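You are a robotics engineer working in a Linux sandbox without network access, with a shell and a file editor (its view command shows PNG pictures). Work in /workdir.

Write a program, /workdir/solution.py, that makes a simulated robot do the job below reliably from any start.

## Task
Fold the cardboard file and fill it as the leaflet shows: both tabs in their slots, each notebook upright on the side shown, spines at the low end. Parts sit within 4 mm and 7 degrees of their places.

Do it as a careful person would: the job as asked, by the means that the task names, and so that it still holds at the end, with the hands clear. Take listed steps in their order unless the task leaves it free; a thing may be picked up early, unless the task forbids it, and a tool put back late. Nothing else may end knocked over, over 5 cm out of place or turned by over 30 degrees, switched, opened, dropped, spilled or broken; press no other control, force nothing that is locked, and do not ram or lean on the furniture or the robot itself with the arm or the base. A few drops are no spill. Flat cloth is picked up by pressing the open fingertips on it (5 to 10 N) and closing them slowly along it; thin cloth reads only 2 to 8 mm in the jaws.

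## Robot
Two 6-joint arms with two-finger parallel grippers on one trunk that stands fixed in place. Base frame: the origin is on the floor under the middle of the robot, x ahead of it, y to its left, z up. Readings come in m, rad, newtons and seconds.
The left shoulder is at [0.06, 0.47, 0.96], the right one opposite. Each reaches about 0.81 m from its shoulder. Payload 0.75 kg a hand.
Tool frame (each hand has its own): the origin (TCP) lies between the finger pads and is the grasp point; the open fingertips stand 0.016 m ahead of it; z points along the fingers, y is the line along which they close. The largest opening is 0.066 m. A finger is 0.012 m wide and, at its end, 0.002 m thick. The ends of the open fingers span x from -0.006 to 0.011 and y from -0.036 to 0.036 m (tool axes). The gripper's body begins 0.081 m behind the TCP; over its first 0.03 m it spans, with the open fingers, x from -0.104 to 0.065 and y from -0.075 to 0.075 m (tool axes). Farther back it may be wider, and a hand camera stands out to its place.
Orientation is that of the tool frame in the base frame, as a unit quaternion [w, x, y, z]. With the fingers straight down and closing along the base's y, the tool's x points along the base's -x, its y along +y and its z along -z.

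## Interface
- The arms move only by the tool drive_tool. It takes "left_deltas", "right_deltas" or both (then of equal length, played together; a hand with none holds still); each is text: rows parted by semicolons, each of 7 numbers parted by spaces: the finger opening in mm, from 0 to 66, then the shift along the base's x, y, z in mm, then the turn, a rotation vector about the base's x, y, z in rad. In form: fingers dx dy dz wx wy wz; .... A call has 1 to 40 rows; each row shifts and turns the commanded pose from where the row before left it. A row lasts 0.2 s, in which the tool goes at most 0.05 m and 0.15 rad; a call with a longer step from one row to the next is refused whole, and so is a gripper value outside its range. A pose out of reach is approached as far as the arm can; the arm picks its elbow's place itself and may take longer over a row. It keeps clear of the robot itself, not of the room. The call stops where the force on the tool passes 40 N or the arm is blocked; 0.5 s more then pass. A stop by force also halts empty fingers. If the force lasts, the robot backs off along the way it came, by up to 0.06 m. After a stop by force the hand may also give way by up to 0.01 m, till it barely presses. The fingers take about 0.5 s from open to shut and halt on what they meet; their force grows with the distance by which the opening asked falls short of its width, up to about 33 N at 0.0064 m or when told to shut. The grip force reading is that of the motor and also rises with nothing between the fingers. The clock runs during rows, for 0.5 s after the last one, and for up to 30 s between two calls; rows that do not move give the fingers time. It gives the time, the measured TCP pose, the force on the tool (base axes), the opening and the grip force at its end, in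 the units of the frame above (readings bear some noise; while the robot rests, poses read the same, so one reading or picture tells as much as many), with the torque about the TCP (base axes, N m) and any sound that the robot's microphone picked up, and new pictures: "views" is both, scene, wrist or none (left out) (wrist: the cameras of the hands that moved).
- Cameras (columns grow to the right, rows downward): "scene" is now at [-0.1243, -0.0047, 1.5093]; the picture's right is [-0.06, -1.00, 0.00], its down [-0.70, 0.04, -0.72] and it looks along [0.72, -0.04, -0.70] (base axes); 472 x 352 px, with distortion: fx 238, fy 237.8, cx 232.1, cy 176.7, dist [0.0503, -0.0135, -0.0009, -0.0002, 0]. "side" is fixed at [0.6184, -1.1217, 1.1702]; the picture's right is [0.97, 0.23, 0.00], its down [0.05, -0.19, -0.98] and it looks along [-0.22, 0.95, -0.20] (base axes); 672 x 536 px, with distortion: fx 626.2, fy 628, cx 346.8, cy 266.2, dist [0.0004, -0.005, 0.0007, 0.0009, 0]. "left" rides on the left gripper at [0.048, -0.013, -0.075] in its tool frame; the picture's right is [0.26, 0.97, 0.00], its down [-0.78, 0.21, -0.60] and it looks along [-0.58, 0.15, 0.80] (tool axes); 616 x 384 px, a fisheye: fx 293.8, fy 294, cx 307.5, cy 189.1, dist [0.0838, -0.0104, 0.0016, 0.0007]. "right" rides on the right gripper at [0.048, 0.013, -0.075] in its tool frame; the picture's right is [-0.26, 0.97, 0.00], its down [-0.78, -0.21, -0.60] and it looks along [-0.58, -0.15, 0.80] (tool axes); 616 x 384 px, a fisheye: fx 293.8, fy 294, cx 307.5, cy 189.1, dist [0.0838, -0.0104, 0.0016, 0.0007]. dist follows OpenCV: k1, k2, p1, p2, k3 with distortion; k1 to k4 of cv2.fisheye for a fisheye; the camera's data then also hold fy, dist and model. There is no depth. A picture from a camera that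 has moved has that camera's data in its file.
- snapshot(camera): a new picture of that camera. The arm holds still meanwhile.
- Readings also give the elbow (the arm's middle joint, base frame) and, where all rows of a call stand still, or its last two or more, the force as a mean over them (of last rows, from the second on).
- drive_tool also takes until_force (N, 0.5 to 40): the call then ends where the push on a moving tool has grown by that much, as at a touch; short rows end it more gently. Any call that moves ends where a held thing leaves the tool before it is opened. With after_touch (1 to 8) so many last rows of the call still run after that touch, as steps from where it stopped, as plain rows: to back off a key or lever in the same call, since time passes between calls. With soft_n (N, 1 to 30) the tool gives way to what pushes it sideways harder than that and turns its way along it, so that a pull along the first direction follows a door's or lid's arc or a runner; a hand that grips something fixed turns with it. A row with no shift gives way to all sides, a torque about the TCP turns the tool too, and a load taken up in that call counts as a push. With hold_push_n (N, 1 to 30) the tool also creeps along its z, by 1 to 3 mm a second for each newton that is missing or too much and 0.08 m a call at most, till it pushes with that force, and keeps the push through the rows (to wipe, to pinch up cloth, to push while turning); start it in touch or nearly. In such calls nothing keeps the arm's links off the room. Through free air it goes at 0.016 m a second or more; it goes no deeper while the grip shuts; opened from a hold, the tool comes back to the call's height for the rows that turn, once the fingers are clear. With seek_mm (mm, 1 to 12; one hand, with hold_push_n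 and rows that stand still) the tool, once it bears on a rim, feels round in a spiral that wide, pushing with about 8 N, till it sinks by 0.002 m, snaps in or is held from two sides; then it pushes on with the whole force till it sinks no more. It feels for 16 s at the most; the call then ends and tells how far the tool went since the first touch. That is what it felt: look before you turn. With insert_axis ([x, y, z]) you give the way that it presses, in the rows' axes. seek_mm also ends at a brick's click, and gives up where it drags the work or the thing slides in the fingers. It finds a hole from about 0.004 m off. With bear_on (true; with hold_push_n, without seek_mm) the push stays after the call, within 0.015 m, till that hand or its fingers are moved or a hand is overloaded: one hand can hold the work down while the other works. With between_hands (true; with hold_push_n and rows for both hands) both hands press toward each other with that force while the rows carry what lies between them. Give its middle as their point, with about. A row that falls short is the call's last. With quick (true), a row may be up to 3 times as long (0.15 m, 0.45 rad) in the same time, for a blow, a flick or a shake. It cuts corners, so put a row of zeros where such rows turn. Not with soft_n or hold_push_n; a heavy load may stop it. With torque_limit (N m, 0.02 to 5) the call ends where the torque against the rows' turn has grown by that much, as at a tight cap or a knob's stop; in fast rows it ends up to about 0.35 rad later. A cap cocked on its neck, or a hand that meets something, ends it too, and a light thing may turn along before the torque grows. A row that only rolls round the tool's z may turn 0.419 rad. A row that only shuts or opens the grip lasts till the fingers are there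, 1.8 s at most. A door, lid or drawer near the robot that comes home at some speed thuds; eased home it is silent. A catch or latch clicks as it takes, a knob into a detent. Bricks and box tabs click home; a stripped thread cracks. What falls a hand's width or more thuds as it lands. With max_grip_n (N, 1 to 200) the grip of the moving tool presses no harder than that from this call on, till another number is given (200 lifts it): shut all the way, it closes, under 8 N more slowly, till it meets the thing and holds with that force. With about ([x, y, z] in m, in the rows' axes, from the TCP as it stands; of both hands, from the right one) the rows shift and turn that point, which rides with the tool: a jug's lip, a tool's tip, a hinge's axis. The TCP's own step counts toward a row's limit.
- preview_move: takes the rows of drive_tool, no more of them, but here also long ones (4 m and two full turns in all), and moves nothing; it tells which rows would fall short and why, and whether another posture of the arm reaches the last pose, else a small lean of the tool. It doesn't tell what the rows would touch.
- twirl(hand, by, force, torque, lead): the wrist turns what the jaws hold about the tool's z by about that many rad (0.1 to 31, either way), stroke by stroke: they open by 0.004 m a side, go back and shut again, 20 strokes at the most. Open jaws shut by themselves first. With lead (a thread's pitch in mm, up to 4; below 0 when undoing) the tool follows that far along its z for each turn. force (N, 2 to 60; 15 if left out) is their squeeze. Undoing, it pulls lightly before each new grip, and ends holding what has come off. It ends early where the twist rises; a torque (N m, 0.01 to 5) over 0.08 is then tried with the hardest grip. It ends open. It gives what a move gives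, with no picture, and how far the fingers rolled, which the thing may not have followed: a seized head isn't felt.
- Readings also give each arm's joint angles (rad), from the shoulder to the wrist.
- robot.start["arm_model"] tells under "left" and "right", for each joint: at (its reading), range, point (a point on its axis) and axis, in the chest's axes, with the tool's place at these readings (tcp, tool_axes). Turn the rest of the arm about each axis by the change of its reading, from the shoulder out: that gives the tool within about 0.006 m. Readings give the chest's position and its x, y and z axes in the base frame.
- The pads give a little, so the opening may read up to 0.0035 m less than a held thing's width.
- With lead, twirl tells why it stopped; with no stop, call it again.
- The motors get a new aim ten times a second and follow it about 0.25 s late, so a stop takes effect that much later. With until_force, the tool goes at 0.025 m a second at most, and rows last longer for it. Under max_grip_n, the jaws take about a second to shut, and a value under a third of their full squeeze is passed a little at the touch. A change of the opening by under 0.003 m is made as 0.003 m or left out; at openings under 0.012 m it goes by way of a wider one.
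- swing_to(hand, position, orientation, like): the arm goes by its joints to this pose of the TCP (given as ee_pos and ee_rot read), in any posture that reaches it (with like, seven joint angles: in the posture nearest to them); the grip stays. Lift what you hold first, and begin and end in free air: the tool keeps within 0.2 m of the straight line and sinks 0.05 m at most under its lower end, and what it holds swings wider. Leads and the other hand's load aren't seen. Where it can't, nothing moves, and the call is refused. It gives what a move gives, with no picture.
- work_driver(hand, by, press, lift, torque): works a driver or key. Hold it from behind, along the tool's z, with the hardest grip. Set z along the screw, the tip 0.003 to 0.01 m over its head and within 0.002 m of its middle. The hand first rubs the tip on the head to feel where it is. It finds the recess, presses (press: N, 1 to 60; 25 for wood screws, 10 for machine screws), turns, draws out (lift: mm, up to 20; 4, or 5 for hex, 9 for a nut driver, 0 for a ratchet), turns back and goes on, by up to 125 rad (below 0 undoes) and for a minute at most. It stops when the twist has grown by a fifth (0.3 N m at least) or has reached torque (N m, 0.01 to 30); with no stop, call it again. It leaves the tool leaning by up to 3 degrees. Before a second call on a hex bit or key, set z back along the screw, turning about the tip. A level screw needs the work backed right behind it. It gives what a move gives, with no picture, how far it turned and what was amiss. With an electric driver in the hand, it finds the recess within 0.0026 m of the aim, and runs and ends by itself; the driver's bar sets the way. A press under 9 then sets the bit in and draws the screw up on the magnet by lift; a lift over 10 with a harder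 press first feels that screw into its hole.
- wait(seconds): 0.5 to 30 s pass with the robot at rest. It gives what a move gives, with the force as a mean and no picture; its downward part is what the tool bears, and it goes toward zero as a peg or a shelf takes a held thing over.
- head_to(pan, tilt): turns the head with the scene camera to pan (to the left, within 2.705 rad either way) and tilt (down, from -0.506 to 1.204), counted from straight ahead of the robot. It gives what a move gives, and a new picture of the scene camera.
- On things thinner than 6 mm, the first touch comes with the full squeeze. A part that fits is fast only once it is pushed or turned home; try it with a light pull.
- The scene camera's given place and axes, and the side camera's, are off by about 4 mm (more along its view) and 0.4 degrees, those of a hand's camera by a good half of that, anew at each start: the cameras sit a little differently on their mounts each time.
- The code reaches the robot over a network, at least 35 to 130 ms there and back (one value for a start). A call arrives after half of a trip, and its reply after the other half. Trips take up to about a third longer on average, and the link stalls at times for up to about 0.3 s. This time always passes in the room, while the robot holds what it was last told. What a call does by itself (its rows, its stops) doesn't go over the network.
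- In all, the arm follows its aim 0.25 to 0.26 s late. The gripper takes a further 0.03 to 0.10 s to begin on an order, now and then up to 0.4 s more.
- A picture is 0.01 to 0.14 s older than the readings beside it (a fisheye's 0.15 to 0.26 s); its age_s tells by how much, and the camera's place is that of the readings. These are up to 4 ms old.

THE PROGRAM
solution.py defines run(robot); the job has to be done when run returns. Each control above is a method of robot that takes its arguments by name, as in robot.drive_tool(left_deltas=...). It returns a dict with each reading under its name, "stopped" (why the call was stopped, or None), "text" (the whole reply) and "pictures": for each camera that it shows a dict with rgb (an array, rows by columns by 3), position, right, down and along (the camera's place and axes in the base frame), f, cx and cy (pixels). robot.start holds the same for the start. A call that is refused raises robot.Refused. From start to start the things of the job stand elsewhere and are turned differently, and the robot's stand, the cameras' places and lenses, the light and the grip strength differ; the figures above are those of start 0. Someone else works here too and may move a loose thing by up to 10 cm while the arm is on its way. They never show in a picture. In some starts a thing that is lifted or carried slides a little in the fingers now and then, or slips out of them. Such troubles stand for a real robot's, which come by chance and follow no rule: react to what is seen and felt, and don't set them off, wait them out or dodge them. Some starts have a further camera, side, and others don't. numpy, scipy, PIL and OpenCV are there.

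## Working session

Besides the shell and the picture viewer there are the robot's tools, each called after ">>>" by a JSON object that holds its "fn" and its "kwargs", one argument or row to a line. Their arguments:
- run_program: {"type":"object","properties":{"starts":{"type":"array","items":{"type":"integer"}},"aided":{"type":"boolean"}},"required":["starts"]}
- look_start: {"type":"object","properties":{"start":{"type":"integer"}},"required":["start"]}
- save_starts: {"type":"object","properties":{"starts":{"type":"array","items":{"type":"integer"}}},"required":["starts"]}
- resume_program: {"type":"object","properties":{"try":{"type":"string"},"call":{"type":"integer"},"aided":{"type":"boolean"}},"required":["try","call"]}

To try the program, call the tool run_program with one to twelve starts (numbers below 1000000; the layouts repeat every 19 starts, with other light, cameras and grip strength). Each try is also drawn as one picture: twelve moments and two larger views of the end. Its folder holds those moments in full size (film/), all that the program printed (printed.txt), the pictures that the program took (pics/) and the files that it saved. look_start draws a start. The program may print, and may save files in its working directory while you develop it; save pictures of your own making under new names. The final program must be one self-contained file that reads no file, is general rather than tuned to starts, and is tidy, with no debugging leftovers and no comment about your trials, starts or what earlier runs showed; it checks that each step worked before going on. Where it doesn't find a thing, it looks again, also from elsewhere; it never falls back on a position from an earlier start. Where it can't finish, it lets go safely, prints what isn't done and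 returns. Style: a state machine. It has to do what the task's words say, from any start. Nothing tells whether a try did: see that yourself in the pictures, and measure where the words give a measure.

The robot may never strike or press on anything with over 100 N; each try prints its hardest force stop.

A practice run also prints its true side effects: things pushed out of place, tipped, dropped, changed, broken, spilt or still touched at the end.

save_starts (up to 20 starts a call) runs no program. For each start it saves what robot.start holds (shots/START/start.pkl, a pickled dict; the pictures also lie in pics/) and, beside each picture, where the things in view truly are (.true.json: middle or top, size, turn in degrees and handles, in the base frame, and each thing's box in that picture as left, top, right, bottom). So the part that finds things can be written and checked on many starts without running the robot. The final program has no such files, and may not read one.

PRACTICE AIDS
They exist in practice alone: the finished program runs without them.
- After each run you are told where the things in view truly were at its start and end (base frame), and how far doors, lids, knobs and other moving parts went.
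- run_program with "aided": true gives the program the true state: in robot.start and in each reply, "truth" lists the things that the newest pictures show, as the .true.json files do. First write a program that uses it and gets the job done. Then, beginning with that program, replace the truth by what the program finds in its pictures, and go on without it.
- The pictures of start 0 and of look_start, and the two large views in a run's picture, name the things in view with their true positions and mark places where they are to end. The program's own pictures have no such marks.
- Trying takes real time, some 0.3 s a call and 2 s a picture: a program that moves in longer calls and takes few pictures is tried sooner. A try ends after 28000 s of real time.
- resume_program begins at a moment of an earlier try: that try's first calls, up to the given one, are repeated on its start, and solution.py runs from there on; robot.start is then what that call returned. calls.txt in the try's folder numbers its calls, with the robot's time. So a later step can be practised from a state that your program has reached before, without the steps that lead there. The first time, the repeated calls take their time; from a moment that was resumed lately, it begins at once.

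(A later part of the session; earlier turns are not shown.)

>>> {"fn": "resume_program", "kwargs": {
  "try": "053_start5",
  "call": 199,
  "aided": true
}}

```text
start 5: the program ran to its end; ended at 441 s after 121 calls; force stops 0; side effects: none; picture: runs/054_start5/film.png
truly, at the start (base frame, m): cardboard file middle [0.419, 0.108, 0.741], turned -96.0 degrees; orange notebook middle [0.377, -0.295, 0.842], turned -5.0 degrees; green notebook middle [0.371, -0.367, 0.855], turned -5.0 degrees; cardboard file first side middle [0.337, 0.104, 0.741], turned to -0.0 degrees (shut 90.0, open 0.0); cardboard file first side tall ear middle [0.319, 0.01, 0.741], turned to 0.0 degrees (shut 90.0, open 0.0); cardboard file tall outer wall middle [0.403, -0.049, 0.741], turned to 0.0 degrees (shut 90.0, open 0.0); notebook rack middle [0.374, -0.331, 0.775], turned -95.0 degrees; cardboard file second side middle [0.499, 0.088, 0.741], turned to -0.0 degrees (shut 90.0, open 0.0); cardboard file first side low ear middle [0.372, 0.22, 0.741], turned to 0.0 degrees (shut 90.0, open 0.0); cardboard file second side tall ear middle [0.498, -0.008, 0.741], turned to 0.0 degrees (shut 90.0, open 0.0); cardboard file tall wall top middle [0.397, -0.113, 0.741], turned to -0.0 degrees (shut 90.0, open 0.0); cardboard file low outer wall middle [0.432, 0.234, 0.741], turned to 0.0 degrees (shut 90.0, open 0.0); cardboard file tall inner wall middle [0.391, -0.175, 0.741], turned to -0.0 degrees (shut 90.0, open 0.0); cardboard file second side low ear middle [0.488, 0.209, 0.741], turned to 0.0 degrees (shut 90.0, open 0.0); cardboard file low wall top middle [0.435, 0.266, 0.741], turned to -0.0 degrees (shut 90.0, open 0.0); cardboard file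 low inner wall middle [0.438, 0.297, 0.741], turned to -0.0 degrees (shut 90.0, open 0.0)
truly, at the end (base frame, m): cardboard file middle [0.433, 0.289, 0.742], turned -100.0 degrees; orange notebook middle [0.377, -0.295, 0.842], turned -5.0 degrees; green notebook middle [0.371, -0.367, 0.855], turned -5.0 degrees; cardboard file second side low ear middle [0.489, 0.378, 0.77], turned to 74.7 degrees (shut 90.0, open 0.0); cardboard file first side low ear middle [0.412, 0.393, 0.77], turned to 70.0 degrees (shut 90.0, open 0.0); cardboard file low outer wall middle [0.456, 0.414, 0.742], turned to -0.0 degrees (shut 90.0, open 0.0); cardboard file low wall top middle [0.461, 0.446, 0.742], turned to 0.8 degrees (shut 90.0, open 0.0); cardboard file first side middle [0.369, 0.289, 0.78], turned to 50.3 degrees (shut 90.0, open 0.0); cardboard file second side middle [0.494, 0.267, 0.779], turned to 49.3 degrees (shut 90.0, open 0.0); cardboard file low inner wall middle [0.467, 0.477, 0.743], turned to 2.4 degrees (shut 90.0, open 0.0); cardboard file first side tall ear middle [0.358, 0.204, 0.795], turned to 74.7 degrees (shut 90.0, open 0.0); cardboard file second side tall ear middle [0.474, 0.183, 0.794], turned to 76.0 degrees (shut 90.0, open 0.0); cardboard file tall outer wall middle [0.406, 0.138, 0.764], turned to 21.5 degrees (shut 90.0, open 0.0); notebook rack middle [0.374, -0.331, 0.775], turned -95.0 degrees; cardboard file tall wall top middle [0.395, 0.08, 0.787], turned to 0.8 degrees (shut 90.0, open 0.0); cardboard file tall inner wall middle [0.386, 0.029, 0.822], turned to 12.7 degrees (shut 90.0, open 0.0)
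truly, parts that move: cardboard file first side turns from 90 (shut) to 0 (open) degrees: -0 at the start, -0 to 95.5 on the way, 50.3 at the end; cardboard file first side tall ear turns from 90 (shut) to 0 (open) degrees: 0 at the start, 0 to 75.5 on the way, 74.7 at the end; cardboard file tall outer wall turns from 90 (shut) to 0 (open) degrees: 0 at the start, -1.8 to 65.1 on the way, 21.5 at the end; cardboard file second side turns from 90 (shut) to 0 (open) degrees: -0 at the start, -0 to 95.4 on the way, 49.3 at the end; cardboard file first side low ear turns from 90 (shut) to 0 (open) degrees: 0 at the start, 0 to 70.2 on the way, 70 at the end; cardboard file second side tall ear turns from 90 (shut) to 0 (open) degrees: 0 at the start, 0 to 138 on the way, 76 at the end; cardboard file tall wall top turns from 90 (shut) to 0 (open) degrees: -0 at the start, -0.1 to 15.2 on the way, 0.8 at the end; cardboard file low outer wall turns from 90 (shut) to 0 (open) degrees: 0 at the start, -1.1 to 11.9 on the way, -0 at the end
```

```bash
cd /workdir; dev/o | sed "s/'//g"; grep wait $(ls -d runs/* | tail -1)/calls.txt | tail -7 | tr '\n' ' '
```

```text
/workdir/runs/054_start5
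begin {fs: 52, fste: 75, fsle: 70, ss: 50, sste: 76, ssle: 75, tow: 5} [459. 271. 740.] [-100.    0.   -0.] op 23.8 [-0.1 -0.3 -4.5]
margin 0.66 0 0
done {fs: 51, fste: 75, fsle: 70, ss: 50, sste: 76, ssle: 75, tow: 7} [453. 359. 740.] [-108.    0.   -0.] op 66.0 [-1.7 -0.3 -3.7]
variant 1
margin 0.35 0 0
  pinched {fs: 51, fste: 75, fsle: 70, ss: 50, sste: 76, ssle: 75, tow: 6} [453. 360. 740.] [-108.    0.   -0.] op 54.4 [-4.7  7.3  1.5]
      tip [270.5   1.6  18.5] err [ 0.1  2.6 -3.   0.3 -0.1  0.1]
  bent {fs: 51, fste: 75, fsle: 70, ss: 50, sste: 76, ssle: 75, tow: 34, twt: 11, tiw: 11} [454. 361. 740.] [-108.    0.   -0.] op 54.4 [ 5.8 -5.1 -1.2]
      tip [231.8   0.7 111.2] err [ 0.1 -0.1 -2.1  0.3 -0.2 -0.4]
  bent {fs: 51, fste: 75, fsle: 70, ss: 50, sste: 76, ssle: 75, tow: 46, low: 2, twt: 14, tiw: 14} [454. 366. 743.] [-108.   -1.   -0.] op 54.4 [ 6.8 -2.8 -2.9]
      tip [205.6   1.3 136.6] err [-0.3 -0.8 -1.8  0.2 -0.1 -0.3]
  bent {fs: 51, fste: 75, fsle: 70, ss: 50, sste: 76, ssle: 75, tow: 61, low: 2, twt: 14, tiw: 14} [455. 371. 743.] [-108.   -2.   -0.] op 54.4 [ 1.7 -0.9  2.2]
      tip [165.4   0.7 160.2] err [-0.6  0.2  0.3  0.1 -0.3 -0.2]
  in {fs: 51, fste: 75, fsle: 70, ss: 50, sste: 76, ssle: 75, tow: 65, low: 2, twt: 12, tiw: 12} [472. 422. 743.] [-108.   -2.   -0.] op 54.4 [-7.7  0.   0.4]
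      tip [156.7   0.1 163.8] err [-0.9  0.3 -0.1 -0.1 -0.1 -0.6]
  level {fs: 51, fste: 75, fsle: 70, ss: 50, sste: 76, ssle: 75, tow: 36, low: 1, twt: 14, tiw: 14} [506. 534. 740.] [-107.   -0.   -0.] op 54.4 [ 5.5 -1.1 -0.6]
      tip [223.8   0.8 118.1] err [-0.2  0.3  0.  -0.1  0.2  0.1]
  curled {fs: 51, fste: 75, fsle: 70, ss: 50, sste: 76, ssle: 75, tow: 14, twt: 15, tiw: 33} [508. 535. 740.] [-107.    0.   -0.] op 54.4 [2.6 0.  3.3]
      tip [246.6   1.1  73.5] err [ 1.   0.6  0.6  0.1 -0.  -0.2]
done {fs: 51, fste: 75, fsle: 70, ss: 50, sste: 76, ssle: 75, tow: 19, tiw: 13} [507. 534. 740.] [-108.    0.   -0.] op 66.0 [-0.8  0.  -3.8]
MARK tallcurl 39 354.8
variant 0
margin 0.80 0 0
  down {fs: 51, fste: 75, fsle: 70, ss: 50, sste: 76, ssle: 75, tow: 12, tiw: 13} [507. 534. 740.] [-108.    0.   -0.] op 66.0 [ 2.2 -0.3  2.8]
      tip [193.2  -0.2  34.3] err [-0.4  0.1  0.5  0.2  0.   0.2]
  dragged {fs: 51, fste: 75, fsle: 70, ss: 50, sste: 76, ssle: 75, tow: 18, tiw: 13} [507. 535. 740.] [-108.    0.   -0.] op 66.0 [-4.1 -0.4 -4.3]
      tip [54.   0.4 97.7] err [ 0.3  0.   0.3 -0.   0.1 -0.5]
  deep {fs: 51, fste: 75, fsle: 70, ss: 50, sste: 76, ssle: 75, tow: 18, tiw: 13} [507. 535. 740.] [-108.    0.   -0.] op 66.0 [ 1.9 -0.3  2.5]
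      tip [53.3  0.2 66.6] err [ 0.3  0.7 -0.2 -0.  -0.  -0.4]
  closing {fs: 51, fste: 75, fsle: 70, ss: 50, sste: 76, ssle: 75, tow: 18, tiw: 13} [507. 535. 740.] [-108.    0.   -0.] op 46.9 [2.4 0.8 1.3]
      tip [59.3  0.3 54. ] err [ 0.2  0.5  0.1 -0.  -0.4 -0.2]
  closing {fs: 51, fste: 75, fsle: 70, ss: 50, sste: 76, ssle: 75, tow: 18, tiw: 13} [507. 535. 740.] [-108.    0.   -0.] op 27.9 [2.2 0.1 3. ]
      tip [65.7  0.1 46.1] err [ 0.2  0.9 -0.2 -0.  -0.1 -0.2]
  closing {fs: 51, fste: 75, fsle: 70, ss: 50, sste: 76, ssle: 75, tow: 18, tiw: 13} [507. 535. 740.] [-108.    0.   -0.] op 13.3 [1.3 0.8 1.7]
      tip [71.   0.6 44.9] err [ 0.5  0.3  0.4 -0.  -0.1 -0.3]
  shut {fs: 51, fste: 75, fsle: 70, ss: 50, sste: 76, ssle: 75, tow: 18, tiw: 13} [507. 535. 740.] [-108.    0.   -0.] op 0.0 [ 2.8 -0.4  1. ]
      tip [71.2  0.2 44.6] err [ 0.1  0.2  0.1 -0.  -0.1  0. ]
done {fs: 51, fste: 75, fsle: 70, ss: 50, sste: 76, ssle: 75, tow: 18, tiw: 13} [507. 535. 740.] [-108.    0.   -0.] op 29.9 [-1.4  0.3 -4.2]
MARK tall 62 377.2
move -0.25 -> [   0.46    0.42 -100.  ] 0.41 615
margin 0.34 0 0
done {fs: 51, fste: 75, fsle: 70, ss: 49, sste: 76, ssle: 75, tow: 20, twt: 1, tiw: 13} [462. 433. 740.] [-100.    0.   -0.] op 66.0 [-2.9  0.  -3.9]
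variant 1
margin 0.39 0 0
  pinched {fs: 51, fste: 75, fsle: 70, ss: 49, sste: 76, ssle: 75, tow: 20, twt: 1, liw: -1, tiw: 13} [462. 433. 740.] [-101.    0.    0.] op 52.4 [5.4 5.6 5.9]
      tip [-201.1   -2.3   -0.4] err [ 0.1 -1.3 -1.5 -0.1 -0.1 -0.2]
  bent {fs: 50, fste: 75, fsle: 70, ss: 49, sste: 76, ssle: 75, tow: 21, low: 12, lwt: 15, twt: 1, liw: 16, tiw: 13} [459. 423. 747.] [-101.    4.   -0.] op 52.4 [ 7.6  0.8 -2.5]
      tip [-193.1   -0.8   41.9] err [-0.2 -0.4 -2.  -0.   0.1  0.3]
  bent {fs: 50, fste: 75, fsle: 70, ss: 49, sste: 76, ssle: 75, tow: 21, low: 12, lwt: 16, twt: 1, liw: 18, tiw: 13} [453. 411. 753.] [-101.    7.   -1.] op 52.4 [ 5.1 -0.4 -0.1]
      tip [-192.2   -0.2   44.9] err [-1.4  0.6 -2.6 -0.   0.5  0.2]
  bent {fs: 50, fste: 75, fsle: 70, ss: 49, sste: 76, ssle: 75, tow: 22, low: 8, lwt: 13, twt: 1, liw: 15, tiw: 13} [449. 387. 761.] [-101.   12.   -1.] op 52.0 [ 0.9 -0.6  1.4]
      tip [-196.7    1.1   37.5] err [-0.6  1.1 -0.2 -0.   0.1  0.3]
  in {fs: 50, fste: 75, fsle: 70, ss: 49, sste: 76, ssle: 75, tow: 22, low: 8, lwt: 12, twt: 1, liw: 13, tiw: 13} [444. 346. 762.] [-101.   13.   -1.] op 52.4 [-1.6  0.7 -2.2]
      tip [-197.7    0.9   35. ] err [ 0.4  0.8 -0.6 -0.1 -0.   0.5]
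  level {fs: 50, fste: 75, fsle: 70, ss: 49, sste: 76, ssle: 75, tow: 22, low: 2, lwt: 4, twt: 1, liw: 5, tiw: 13} [432. 288. 754.] [-101.    8.   -0.] op 52.4 [ 2.6 -1.9  1.6]
      tip [-203.3    1.    13. ] err [ 0.   0.3 -0.4  0.3 -0.  -0. ]
  curled {fs: 50, fste: 75, fsle: 70, ss: 49, sste: 76, ssle: 75, tow: 22, low: 2, lwt: 7, twt: 1, liw: 8, tiw: 13} [435. 303. 740.] [-101.   -0.    0.] op 52.4 [ 0.2 -0.5  2.7]
      tip [-202.9    1.1   16.2] err [ 0.7 -0.3 -0.4  0.2 -0.2 -0.1]
done {fs: 50, fste: 75, fsle: 70, ss: 49, sste: 76, ssle: 75, tow: 22, lwt: 3, twt: 1, liw: 5, tiw: 13} [435. 304. 740.] [-101.   -0.    0.] op 66.0 [-0.9  0.6 -4.1]
MARK lowcurl 99 420.1
variant 0
margin 0.70 0 0
  down {fs: 50, fste: 75, fsle: 70, ss: 49, sste: 76, ssle: 75, tow: 22, twt: 1, tiw: 13} [436. 303. 740.] [-101.   -0.    0.] op 51.3 [-4.9  0.6 22.3]
      tip [-145.5   -0.1    4.5] err [ 1.2  0.7  7.7  0.3 -0.3 -0. ]
  dragged {fs: 50, fste: 75, fsle: 70, ss: 49, sste: 76, ssle: 75, tow: 22, lwt: 1, twt: 1, liw: 2, tiw: 13} [433. 289. 740.] [-100.    0.    0.] op 51.3 [-1.2  1.4 -4.1]
      tip [-76.    0.1  40.4] err [ 0.2  0.5 -0.8  0.1  0.3 -0. ]
  deep {fs: 50, fste: 75, fsle: 70, ss: 49, sste: 76, ssle: 75, tow: 22, lwt: 1, twt: 1, liw: 2, tiw: 13} [433. 289. 740.] [-100.    0.    0.] op 51.3 [ 2.  -0.5  3.1]
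      tip [-75.6  -0.1  31. ] err [-0.1  0.2  0.2  0.  -0.   0.2]
  closing {fs: 50, fste: 75, fsle: 70, ss: 49, sste: 76, ssle: 75, tow: 22, lwt: 1, twt: 1, liw: 2, tiw: 13} [433. 289. 740.] [-100.    0.    0.] op 38.8 [ 0.6 -0.4  2.6]
      tip [-79.2  -1.5  17.6] err [-1.5  0.7 -0.9  0.1  0.2 -0.3]
  closing {fs: 50, fste: 75, fsle: 70, ss: 49, sste: 76, ssle: 75, tow: 22, lwt: 1, twt: 1, liw: 2, tiw: 13} [433. 289. 740.] [-100.    0.    0.] op 23.8 [ 0.2 -0.5  3.4]
      tip [-83.8  -1.3  10.1] err [-1.3  0.7 -0.9  0.1  0.2 -0.3]
  closing {fs: 50, fste: 75, fsle: 70, ss: 49, sste: 76, ssle: 75, tow: 22, lwt: 1, twt: 1, liw: 2, tiw: 13} [433. 289. 740.] [-100.    0.    0.] op 12.9 [ 1.6 -0.8  2.8]
      tip [-86.7  -0.3   9. ] err [-0.6  0.1 -0.2  0.1  0.1 -0.2]
  shut {fs: 50, fste: 75, fsle: 70, ss: 49, sste: 76, ssle: 75, tow: 22, lwt: 1, twt: 1, liw: 2, tiw: 13} [433. 289. 740.] [-100.    0.    0.] op 0.0 [ 1.5 -0.9  2.8]
      tip [-87.   -0.    8.7] err [-0.3  0.4 -0.5  0.  -0.1 -0.2]
done {fs: 50, fste: 75, fsle: 70, ss: 49, sste: 76, ssle: 75, tow: 22, lwt: 1, twt: 1, liw: 2, tiw: 13} [433. 289. 740.] [-100.    0.    0.] op 29.9 [-0.3 -0.2 -3.7]
MARK low 122 440.9
199 310.7 s wait 233 350.5 s wait 237 354.8 s wait 260 377.2 s wait 293 415.8 s wait 297 420.1 s wait 320 440.9 s wait 
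```

```bash
cd /workdir; ls; ls runs | tail -5; wc -l dev/*.py; cat solution.py
```

```text
dev
pics
runs
shots
solution.py
start0
050_start5
051_start5
052_start5
053_start5
054_start5
   29 dev/an1.py
   36 dev/an2.py
   20 dev/an3.py
   24 dev/an4.py
   61 dev/blank.py
  137 dev/bot.py
   63 dev/fit0.py
   35 dev/geo.py
   64 dev/lib.py
  122 dev/ops.py
  132 dev/plan.py
   19 dev/show.py
    8 dev/t1.py
   15 dev/top.py
  765 total
import sys; sys.path.insert(0,'/workdir/dev')
from ops import *
def run(robot):
    b=Bot(robot,OFF5); L,R=b.L,b.R
    F,a=show(b,'begin')
    F,a=bring(b,F,a,place(0.45,0.36,-108))
    F,a=perform(b,F,a,lambda a:[curl(a,1,p0=p) for p in (50,60)],need=0.06); b.mark('tallcurl')
    F,a=perform(b,F,a,lambda a:[pinch(a,1)],need=0.06); b.mark('tall')
    F,a=perform(b,F,a,lambda a:[curl(a,-1,p0=p) for p in (50,60)],need=0.06); b.mark('lowcurl')
    F,a=perform(b,F,a,lambda a:[pinch(a,-1)],need=0.06); b.mark('low')
```

```bash
cd /workdir; cat dev/ops.py
```

```text
from plan import *
Z=np.array([0,0,1.]); I4=np.eye(4)
def cs(e): return np.array([np.cos(np.radians(e)),np.sin(np.radians(e))])
def gp(q,gam): return G((*q,1.5),(*cs(gam),0))
class Op(list):
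    """steps in the blank's frame"""
    def go(s,*poses,**kw): s.append(('go',poses,kw)); return s
    def do(s,what,*a,**kw): s.append((what,a,kw)); return s
    def poses(s): return [M for k,p,_ in s if k=='go' for M in p]
def fit(h,Ws,op,obs):
    path=np.array(dense(op.poses(),0.04,0.2)); out=[]
    for X in (I4,FLIP):
        m,t,q=score(h,Ws[:,None]@(path@X),obs); out.append(np.minimum(m,0.1+30*t))
    return np.array(out)
def raised(h,q,z=1.2):
    w=chain(h,q)[2][3]-SH[h]; r=np.clip(np.hypot(*w[:2]),0.25,0.45); dz=max(z-0.96,w[2]); b=np.arccos((r*r+dz*dz-L2*L2-L3*L3)/(2*L2*L3))
    a2=np.arctan2(r,dz)-np.arctan2(L3*np.sin(b),L2+L3*np.cos(b))-A2; p=q.copy(); p[1:3]=a2,b+A2
    p[4]=np.clip(q[4]+np.cos(q[3])*(q[1]+q[2]-p[1]-p[2]),LO[4]+.15,HI[4]-.15); return p
def transit(A,q):
    for p in (raised(A.h,A.goal+A.off),raised(A.h,q),q): A.swing(fk(A.h,p),p)
def play(b,F,op,obs=OBS5,verbose=True):
    L=b.L; s=fit('left',F[None],op,obs)[...,0]; f,k=np.unravel_index(s.argmax(),s.shape); X=FLIP if f else I4
    b.pr('margin %.2f'%s.max(),f,k); M=F@op.poses()[0]@X; transit(L,vik('left',M)[0][k])
    for what,a,kw in op:
        if what=='go': L.move(*[F@M@X for M in a],**kw)
        elif what=='press': L.press(F[:3,:3]@np.array(a[0],float))
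        elif what=='ease': L.load[:]=0
        elif what=='grip': L.grip(*a,**kw)
        elif what=='wait': b.wait(*a)
        elif what=='show' and verbose: F2,_=show(b,'  '+a[0]); b.pr('      tip',local(F2,L.pose()).round(1),'err',L.err().round(1))
        elif what=='loosen': L.move(up(L.aim(),5),op=min(66,b.last['left_opening']*1000+8))
    return show(b,'done')
def bring(b,F,a,W,obs=OBS5):
    D=inv(F)@W; ops=[]
    for x in [x for x,n in ((-185,'l'),(260,'t')) if abs(a.get(n+'ow',0))+abs(a.get(n+'wt',0))<12]:
        P=lambda z:tool(I4,(x,0,z),(0,0,-1),(0,1,0))
        ops.append(Op().go(P(70),op=66).go(P(12)).go(P(1),v=0.004).do('grip',0,max_grip_n=22).go(P(5),*[up(interp(I4,D,t)@P(5),0) for t in (.25,.5,.75,1)],D@P(2),v=0.015,w=0.08).do('grip',66).go(D@P(70)))
    return play(b,F,max(ops,key=lambda op:min(fit('left',F[None],op,obs).max(),0.3)),obs)
def perform(b,F,a,make,obs=OBS5,need=0.2,verbose=True):
    """make(a) gives the variants of a step, the preferred first"""
    def best(F,a):
        ops=make(a); m=[min(fit('left',F[None],op,obs).max(),0.3)-0.01*i for i,op in enumerate(ops)]; k=int(np.argmax(m)); return ops[k],m[k]+0.01*k,k
    op,m,k=best(F,a)
    if m<need:
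        Ws=GRID[room(GRID,a,obs)>0.025]; s=np.max([fit('left',Ws,op,obs).max((0,1)) for op in make(a)],0)
        c=np.minimum(s,0.4)-0.5*np.linalg.norm(Ws[:,:3,3]-F[:3,3],axis=1)-0.1*np.linalg.norm(Ws[:,:3,0]-F[:3,0],axis=1); W=Ws[c.argmax()]
        b.pr('move %.2f ->'%m,xyt(W),'%.2f'%s[c.argmax()],(s>0.25).sum()); F,a=bring(b,F,a,W,obs); op,m,k=best(F,a)
    if m<0.05: raise RuntimeError('no room')
    b.pr('variant',k); return play(b,F,op,obs,verbose)
def hook(s,e1=55,press=20,grip=12,gap=6,dz=1.5):
    u=np.array([-1.,0,0]); H=np.array([-94,58*s,0.]); r=27.4; d=30
    A=H-d*u+3*Z; c=lambda e,g=0:H+(r+g)*(cs(e)[0]*u+cs(e)[1]*Z); P=lambda e,g=0:up(jaw(I4,A,c(e,g)),dz)
    return (Op().go(up(P(0),70),op=d+r+gap).go(up(P(0,gap),12)).go(P(0,gap),v=0.004).do('press',(0,0,-press)).do('grip',0,max_grip_n=grip)
      .go(*[P(e) for e in np.linspace(0,e1,5)[1:]],w=0.05).do('wait',1.5).do('ease').do('loosen').go(up(P(e1),70)))
def rollside(a,s,r1=58,lean=12,skew=15):
    k='fs'[s>0]; n=k+'s'; a0=a.get(n,0); e=a[n+'le']
    J=frame(n+'le',{n+'le':e})@hinge((-112,0,1.5),(0,1,0),-skew)@G((-94-12,58*s,1.5),(cs(lean)[0],s*cs(lean)[1],0),(0,1,0)); P=lambda r:frame(n,{n:r})@J; r1-=lean
    return (Op().go(back(P(a0),70),op=64).go(back(P(a0),35)).go(P(a0),v=0.006).do('show','down').do('grip',0,max_grip_n=22).do('show','pinched')
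      .go(*[P(r) for r in np.linspace(a0,r1,6)],w=0.06).do('show','rolled').do('wait',1.5).go(P(28),P(16),w=0.08).do('grip',64).go(back(P(16),70)))
def take(a,name,edge,gam,t0,w=24,depth=20,zmin=3,nip=12):
    """slide the lower finger under the panel's edge like a ramp, and shut on it while raising it to t0"""
    M=frame(name,{**a,name:t0})@gp(edge,gam); sg=np.sign(M[:3,1]@frame(name,{**a,name:t0})[:3,2]); n=M[:3,1]*sg; z=M[:3,2]; a0=a.get(name,0); h=unit(np.cross(frame(name,a)[:3,:3]@PAN[name][2],Z)); h*=np.sign(h@z)
    c=lambda t:pt(frame(name,{**a,name:t}),(*edge,0))/1000; d=np.clip((c(a0)[2]-zmin/1000-0.002*n[2])/-z[2],0.002,depth/1000)
    w=min(64,max(w,1000*d*np.tan(np.radians(t0-a0))+16))
    U=lambda t,o:T(M[:3,:3],c(t)+z*(d-0.016)+n*o/2000); U0=T(p=-(0.018+d*(z@h))*h)@U(a0,w)
    ts=np.linspace(a0,t0,5); ws=1000*d*np.tan(np.radians(t0-ts))+3; o=np.linspace(w,ws[0],4)[1:]
    op=(Op().go(up(U0,60),op=w).go(U0).go(U(a0,w),v=0.008).do('show','under').go(*[U(a0,x) for x in o],op=o,v=1).do('grip',0,max_grip_n=nip).do('show','nip')
       .go(*[U(t,x) for t,x in zip(ts[1:],ws[1:])],v=1).do('grip',0,max_grip_n=200).do('show','grip %.0f'%(d*1000)))
    return op,gp(np.array(edge)+1000*d*cs(gam),gam)
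def fold(a,name,edge,gam,t0,t1,depth=20,then=None):
    op,g=take(a,name,edge,gam,t0,depth=depth); P=lambda t:frame(name,{**a,name:t})@g; rel=0.58*t1
    op.go(*[P(t) for t in np.linspace(t0,t1,8)]).do('show','fold').do('wait',1.5).go(*[P(t) for t in np.linspace(t1,rel,5)])
    if then: then(op,P(rel))
    return op.do('grip',20).go(back(P(rel),depth+25),up(back(P(rel),depth+25),40))
def ear(a,s,e,t1=100,t0=45,skew=20):
    n='fs'[s>0]+'s'+'lt'[e>0]+'e'; gam=(180+skew*s) if e>0 else -skew*s
    return fold(a,n,(121.4*e,(62 if e<0 else 105)*s),gam,t0,t1)
def side(a,s,x,gam,t1=110,then=None,t0=62):
    y=min(152.7,89.3+(x+94)*63.4/152.5); return fold(a,'fs'[s>0]+'s',(x,y*s),gam,t0,t1,22,then)
def side(a,s,x,gam,t1=104,t0=58,lead=6):
    n='fs'[s>0]+'s'; op,g=take(a,n,(x,top(x)*s),gam,t0,depth=36,nip=22)
    P=lambda t,l=0:frame(n,{n:t})@hinge(pt(g,(0,0,16)),(s,0,0),l)@g; rel=54
    op.go(*[P(t,lead*k) for t,k in zip(np.linspace(t0,t1,6),np.linspace(0,1,6))]).do('show','fold').do('wait',1.5)
    return op.go(*[P(t) for t in np.linspace(t1,rel,5)]).do('grip',24).go(back(P(rel),60),up(back(P(rel),60),30))
def top(x): return min(152.7,89.3+(x+94)*63.4/152.5)
def pitch(a,s,e,x,gam,p1=100,depth=24,t=None):
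    n='fs'[s>0]+'s'; t=a[n] if t is None else t; g=gp((x,(top(x)-depth)*s),-90*s+gam*s*e)
    P=lambda p,t=t:hinge((97.3*e,0,0),(0,e,0),p)@frame(n,{n:t})@g; P0=P(0,a[n])
    return (Op().go(back(P0,depth+50),op=36).go(P0,v=0.012).do('grip',0,max_grip_n=200).do('show','grip').go(*[P(p) for p in np.linspace(0,p1/2,4)]).do('show','half').go(*[P(p) for p in np.linspace(p1/2,p1,4)])
       .do('show','pitched').do('wait',1.5).go(*[P(p) for p in np.linspace(p1,0,7)],P0).do('grip',36).go(back(P0,depth+50)))
def xz(e,x,z,pitch,y=(0,1,0)):
    """tool with its tip at (e*x,0,z); pitch 90 is straight down, less leans out over the end"""
    zz=np.array([-e*cs(pitch)[0],0,-cs(pitch)[1]]); return G((e*x,0,z),zz,y if y is not None else (zz[2],0,-zz[0]))
def chainxz(e,h1,h2,h3,s):
    L=120.9 if e>0 else 58.1; return np.array([97.2,1.5])+L*cs(h1)+6.9*cs(h1+h2)+s*cs(h1+h2+h3)
def curl(a,e,lean=118,end=235,p0=None,p1=None,h1=88):
    n='lt'[e>0]; h=np.array([a.get(n+k,0) for k in ('ow','wt','iw')]); s=48 if e>0 else 40; d0=sum(h); p0=max(d0,50) if p0 is None else p0; p1=min(145,p0+118-d0) if p1 is None else p1; d1=d0+p1-p0
    def P(h,pitch): x,z=chainxz(e,*h,s)-(6*cs(pitch) if sum(h)>10 else 0); return xz(e,x,z,pitch)
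    op=Op().go(back(P(h,p0),70),op=66).go(back(P(h,p0),12)).go(P(h,p0),v=0.006).do('grip',0,max_grip_n=22).do('show','pinched')
    H=lambda d:np.array([min(d-2*min(d/5,12),h1),*[(d-min(d-2*min(d/5,12),h1))/2]*2])
    for ts in ((.15,.3,.45,.6),(.7,.8),(.9,1)): op.go(*[up(P(H(d0+(d1-d0)*t),p0+(p1-p0)*t),4) for t in ts]).do('show','bent')
    op.do('grip',0,max_grip_n=12); mid=lambda d:(92,d-92-min(10,(d-92)/2),min(10,(d-92)/2))
    op.go(P(mid(d1+12),p1)).do('show','in').go(*[P(mid(d),p) for d,p in zip(np.linspace(d1+12,180,4)[1:],np.linspace(p1,lean,4)[1:])],v=0.012).do('show','level')
    op.go(*[P(mid(d),lean) for d in np.linspace(180,end,5)[1:]],v=0.012).do('show','curled').do('wait',1.5).do('grip',66)
    return op.go(P(mid(215),lean),P(mid(180),lean),P(mid(150),lean),up(back(P(mid(150),lean),40),20))
def pinch(a,e,drag=25):
    n='lt'[e>0]; h=[a.get(n+k,0) for k in ('ow','wt','iw')]; L=122.4 if e>0 else 59.6; d=50 if e>0 else 36; w=d+14; xa,za=chainxz(e,h[0],0,0,-6.9)
    P=lambda x,z,w=w:xz(e,x+14-w/2,z,90,None); x1=97-drag; S=74 if e>0 else 46; f0=np.degrees(np.arccos((w-11)/S)); fs=np.linspace(f0,88,9); ws=S*np.cos(np.radians(fs))+11; zs=L-4-S*np.sin(np.radians(fs))
    op=Op().go(P(xa,za+d+45),op=w).do('grip',w,max_grip_n=200).go(P(xa,za-0.15*d),v=0.01).do('show','down').go(P(x1,L-0.5*d),v=0.01).do('show','dragged').go(P(x1,zs[0]),v=0.008).do('show','deep')
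    for k in (slice(1,4),slice(4,7),slice(7,9)): op.go(*[P(x1-10*(w-o)/w,z,o) for o,z in zip(ws[k],zs[k])],op=ws[k],v=1).do('show','closing')
    return op.do('grip',0).do('show','shut').do('grip',30).go(P(x1-2,zs[-1],30),P(x1-2,L+30,30))
if __name__=='__main__':
    a=dict(fs=22,ss=22,fsle=28,ssle=28); ops={}
    for s in (1,-1):
        ops['hook%d'%s]=hook(s); ops['roll%d'%s]=rollside(dict(),s)
        for e in (-1,1): ops['ear%d %d'%(s,e)]=ear(a,s,e)
        for x in (-50,70):
            for g in (-20,0,20):
              for t0 in (60,70): ops['side%d %d %d %d'%(s,x,g,t0)]=side(a,s,x,-90*s+g,t0=t0)
    Ws=GRID[room(GRID,a,OBS5)>0.025]; print(len(Ws)); S={}
    for k,op in ops.items():
        s=fit('left',Ws,op,OBS5).max((0,1)); S[k]=s; print(k,(s>0.22).sum(),round(s.max(),2),xyt(Ws[s.argmax()]),np.round(fit('left',place(.38,.29,-90)[None],op,OBS5).max(),2))
```

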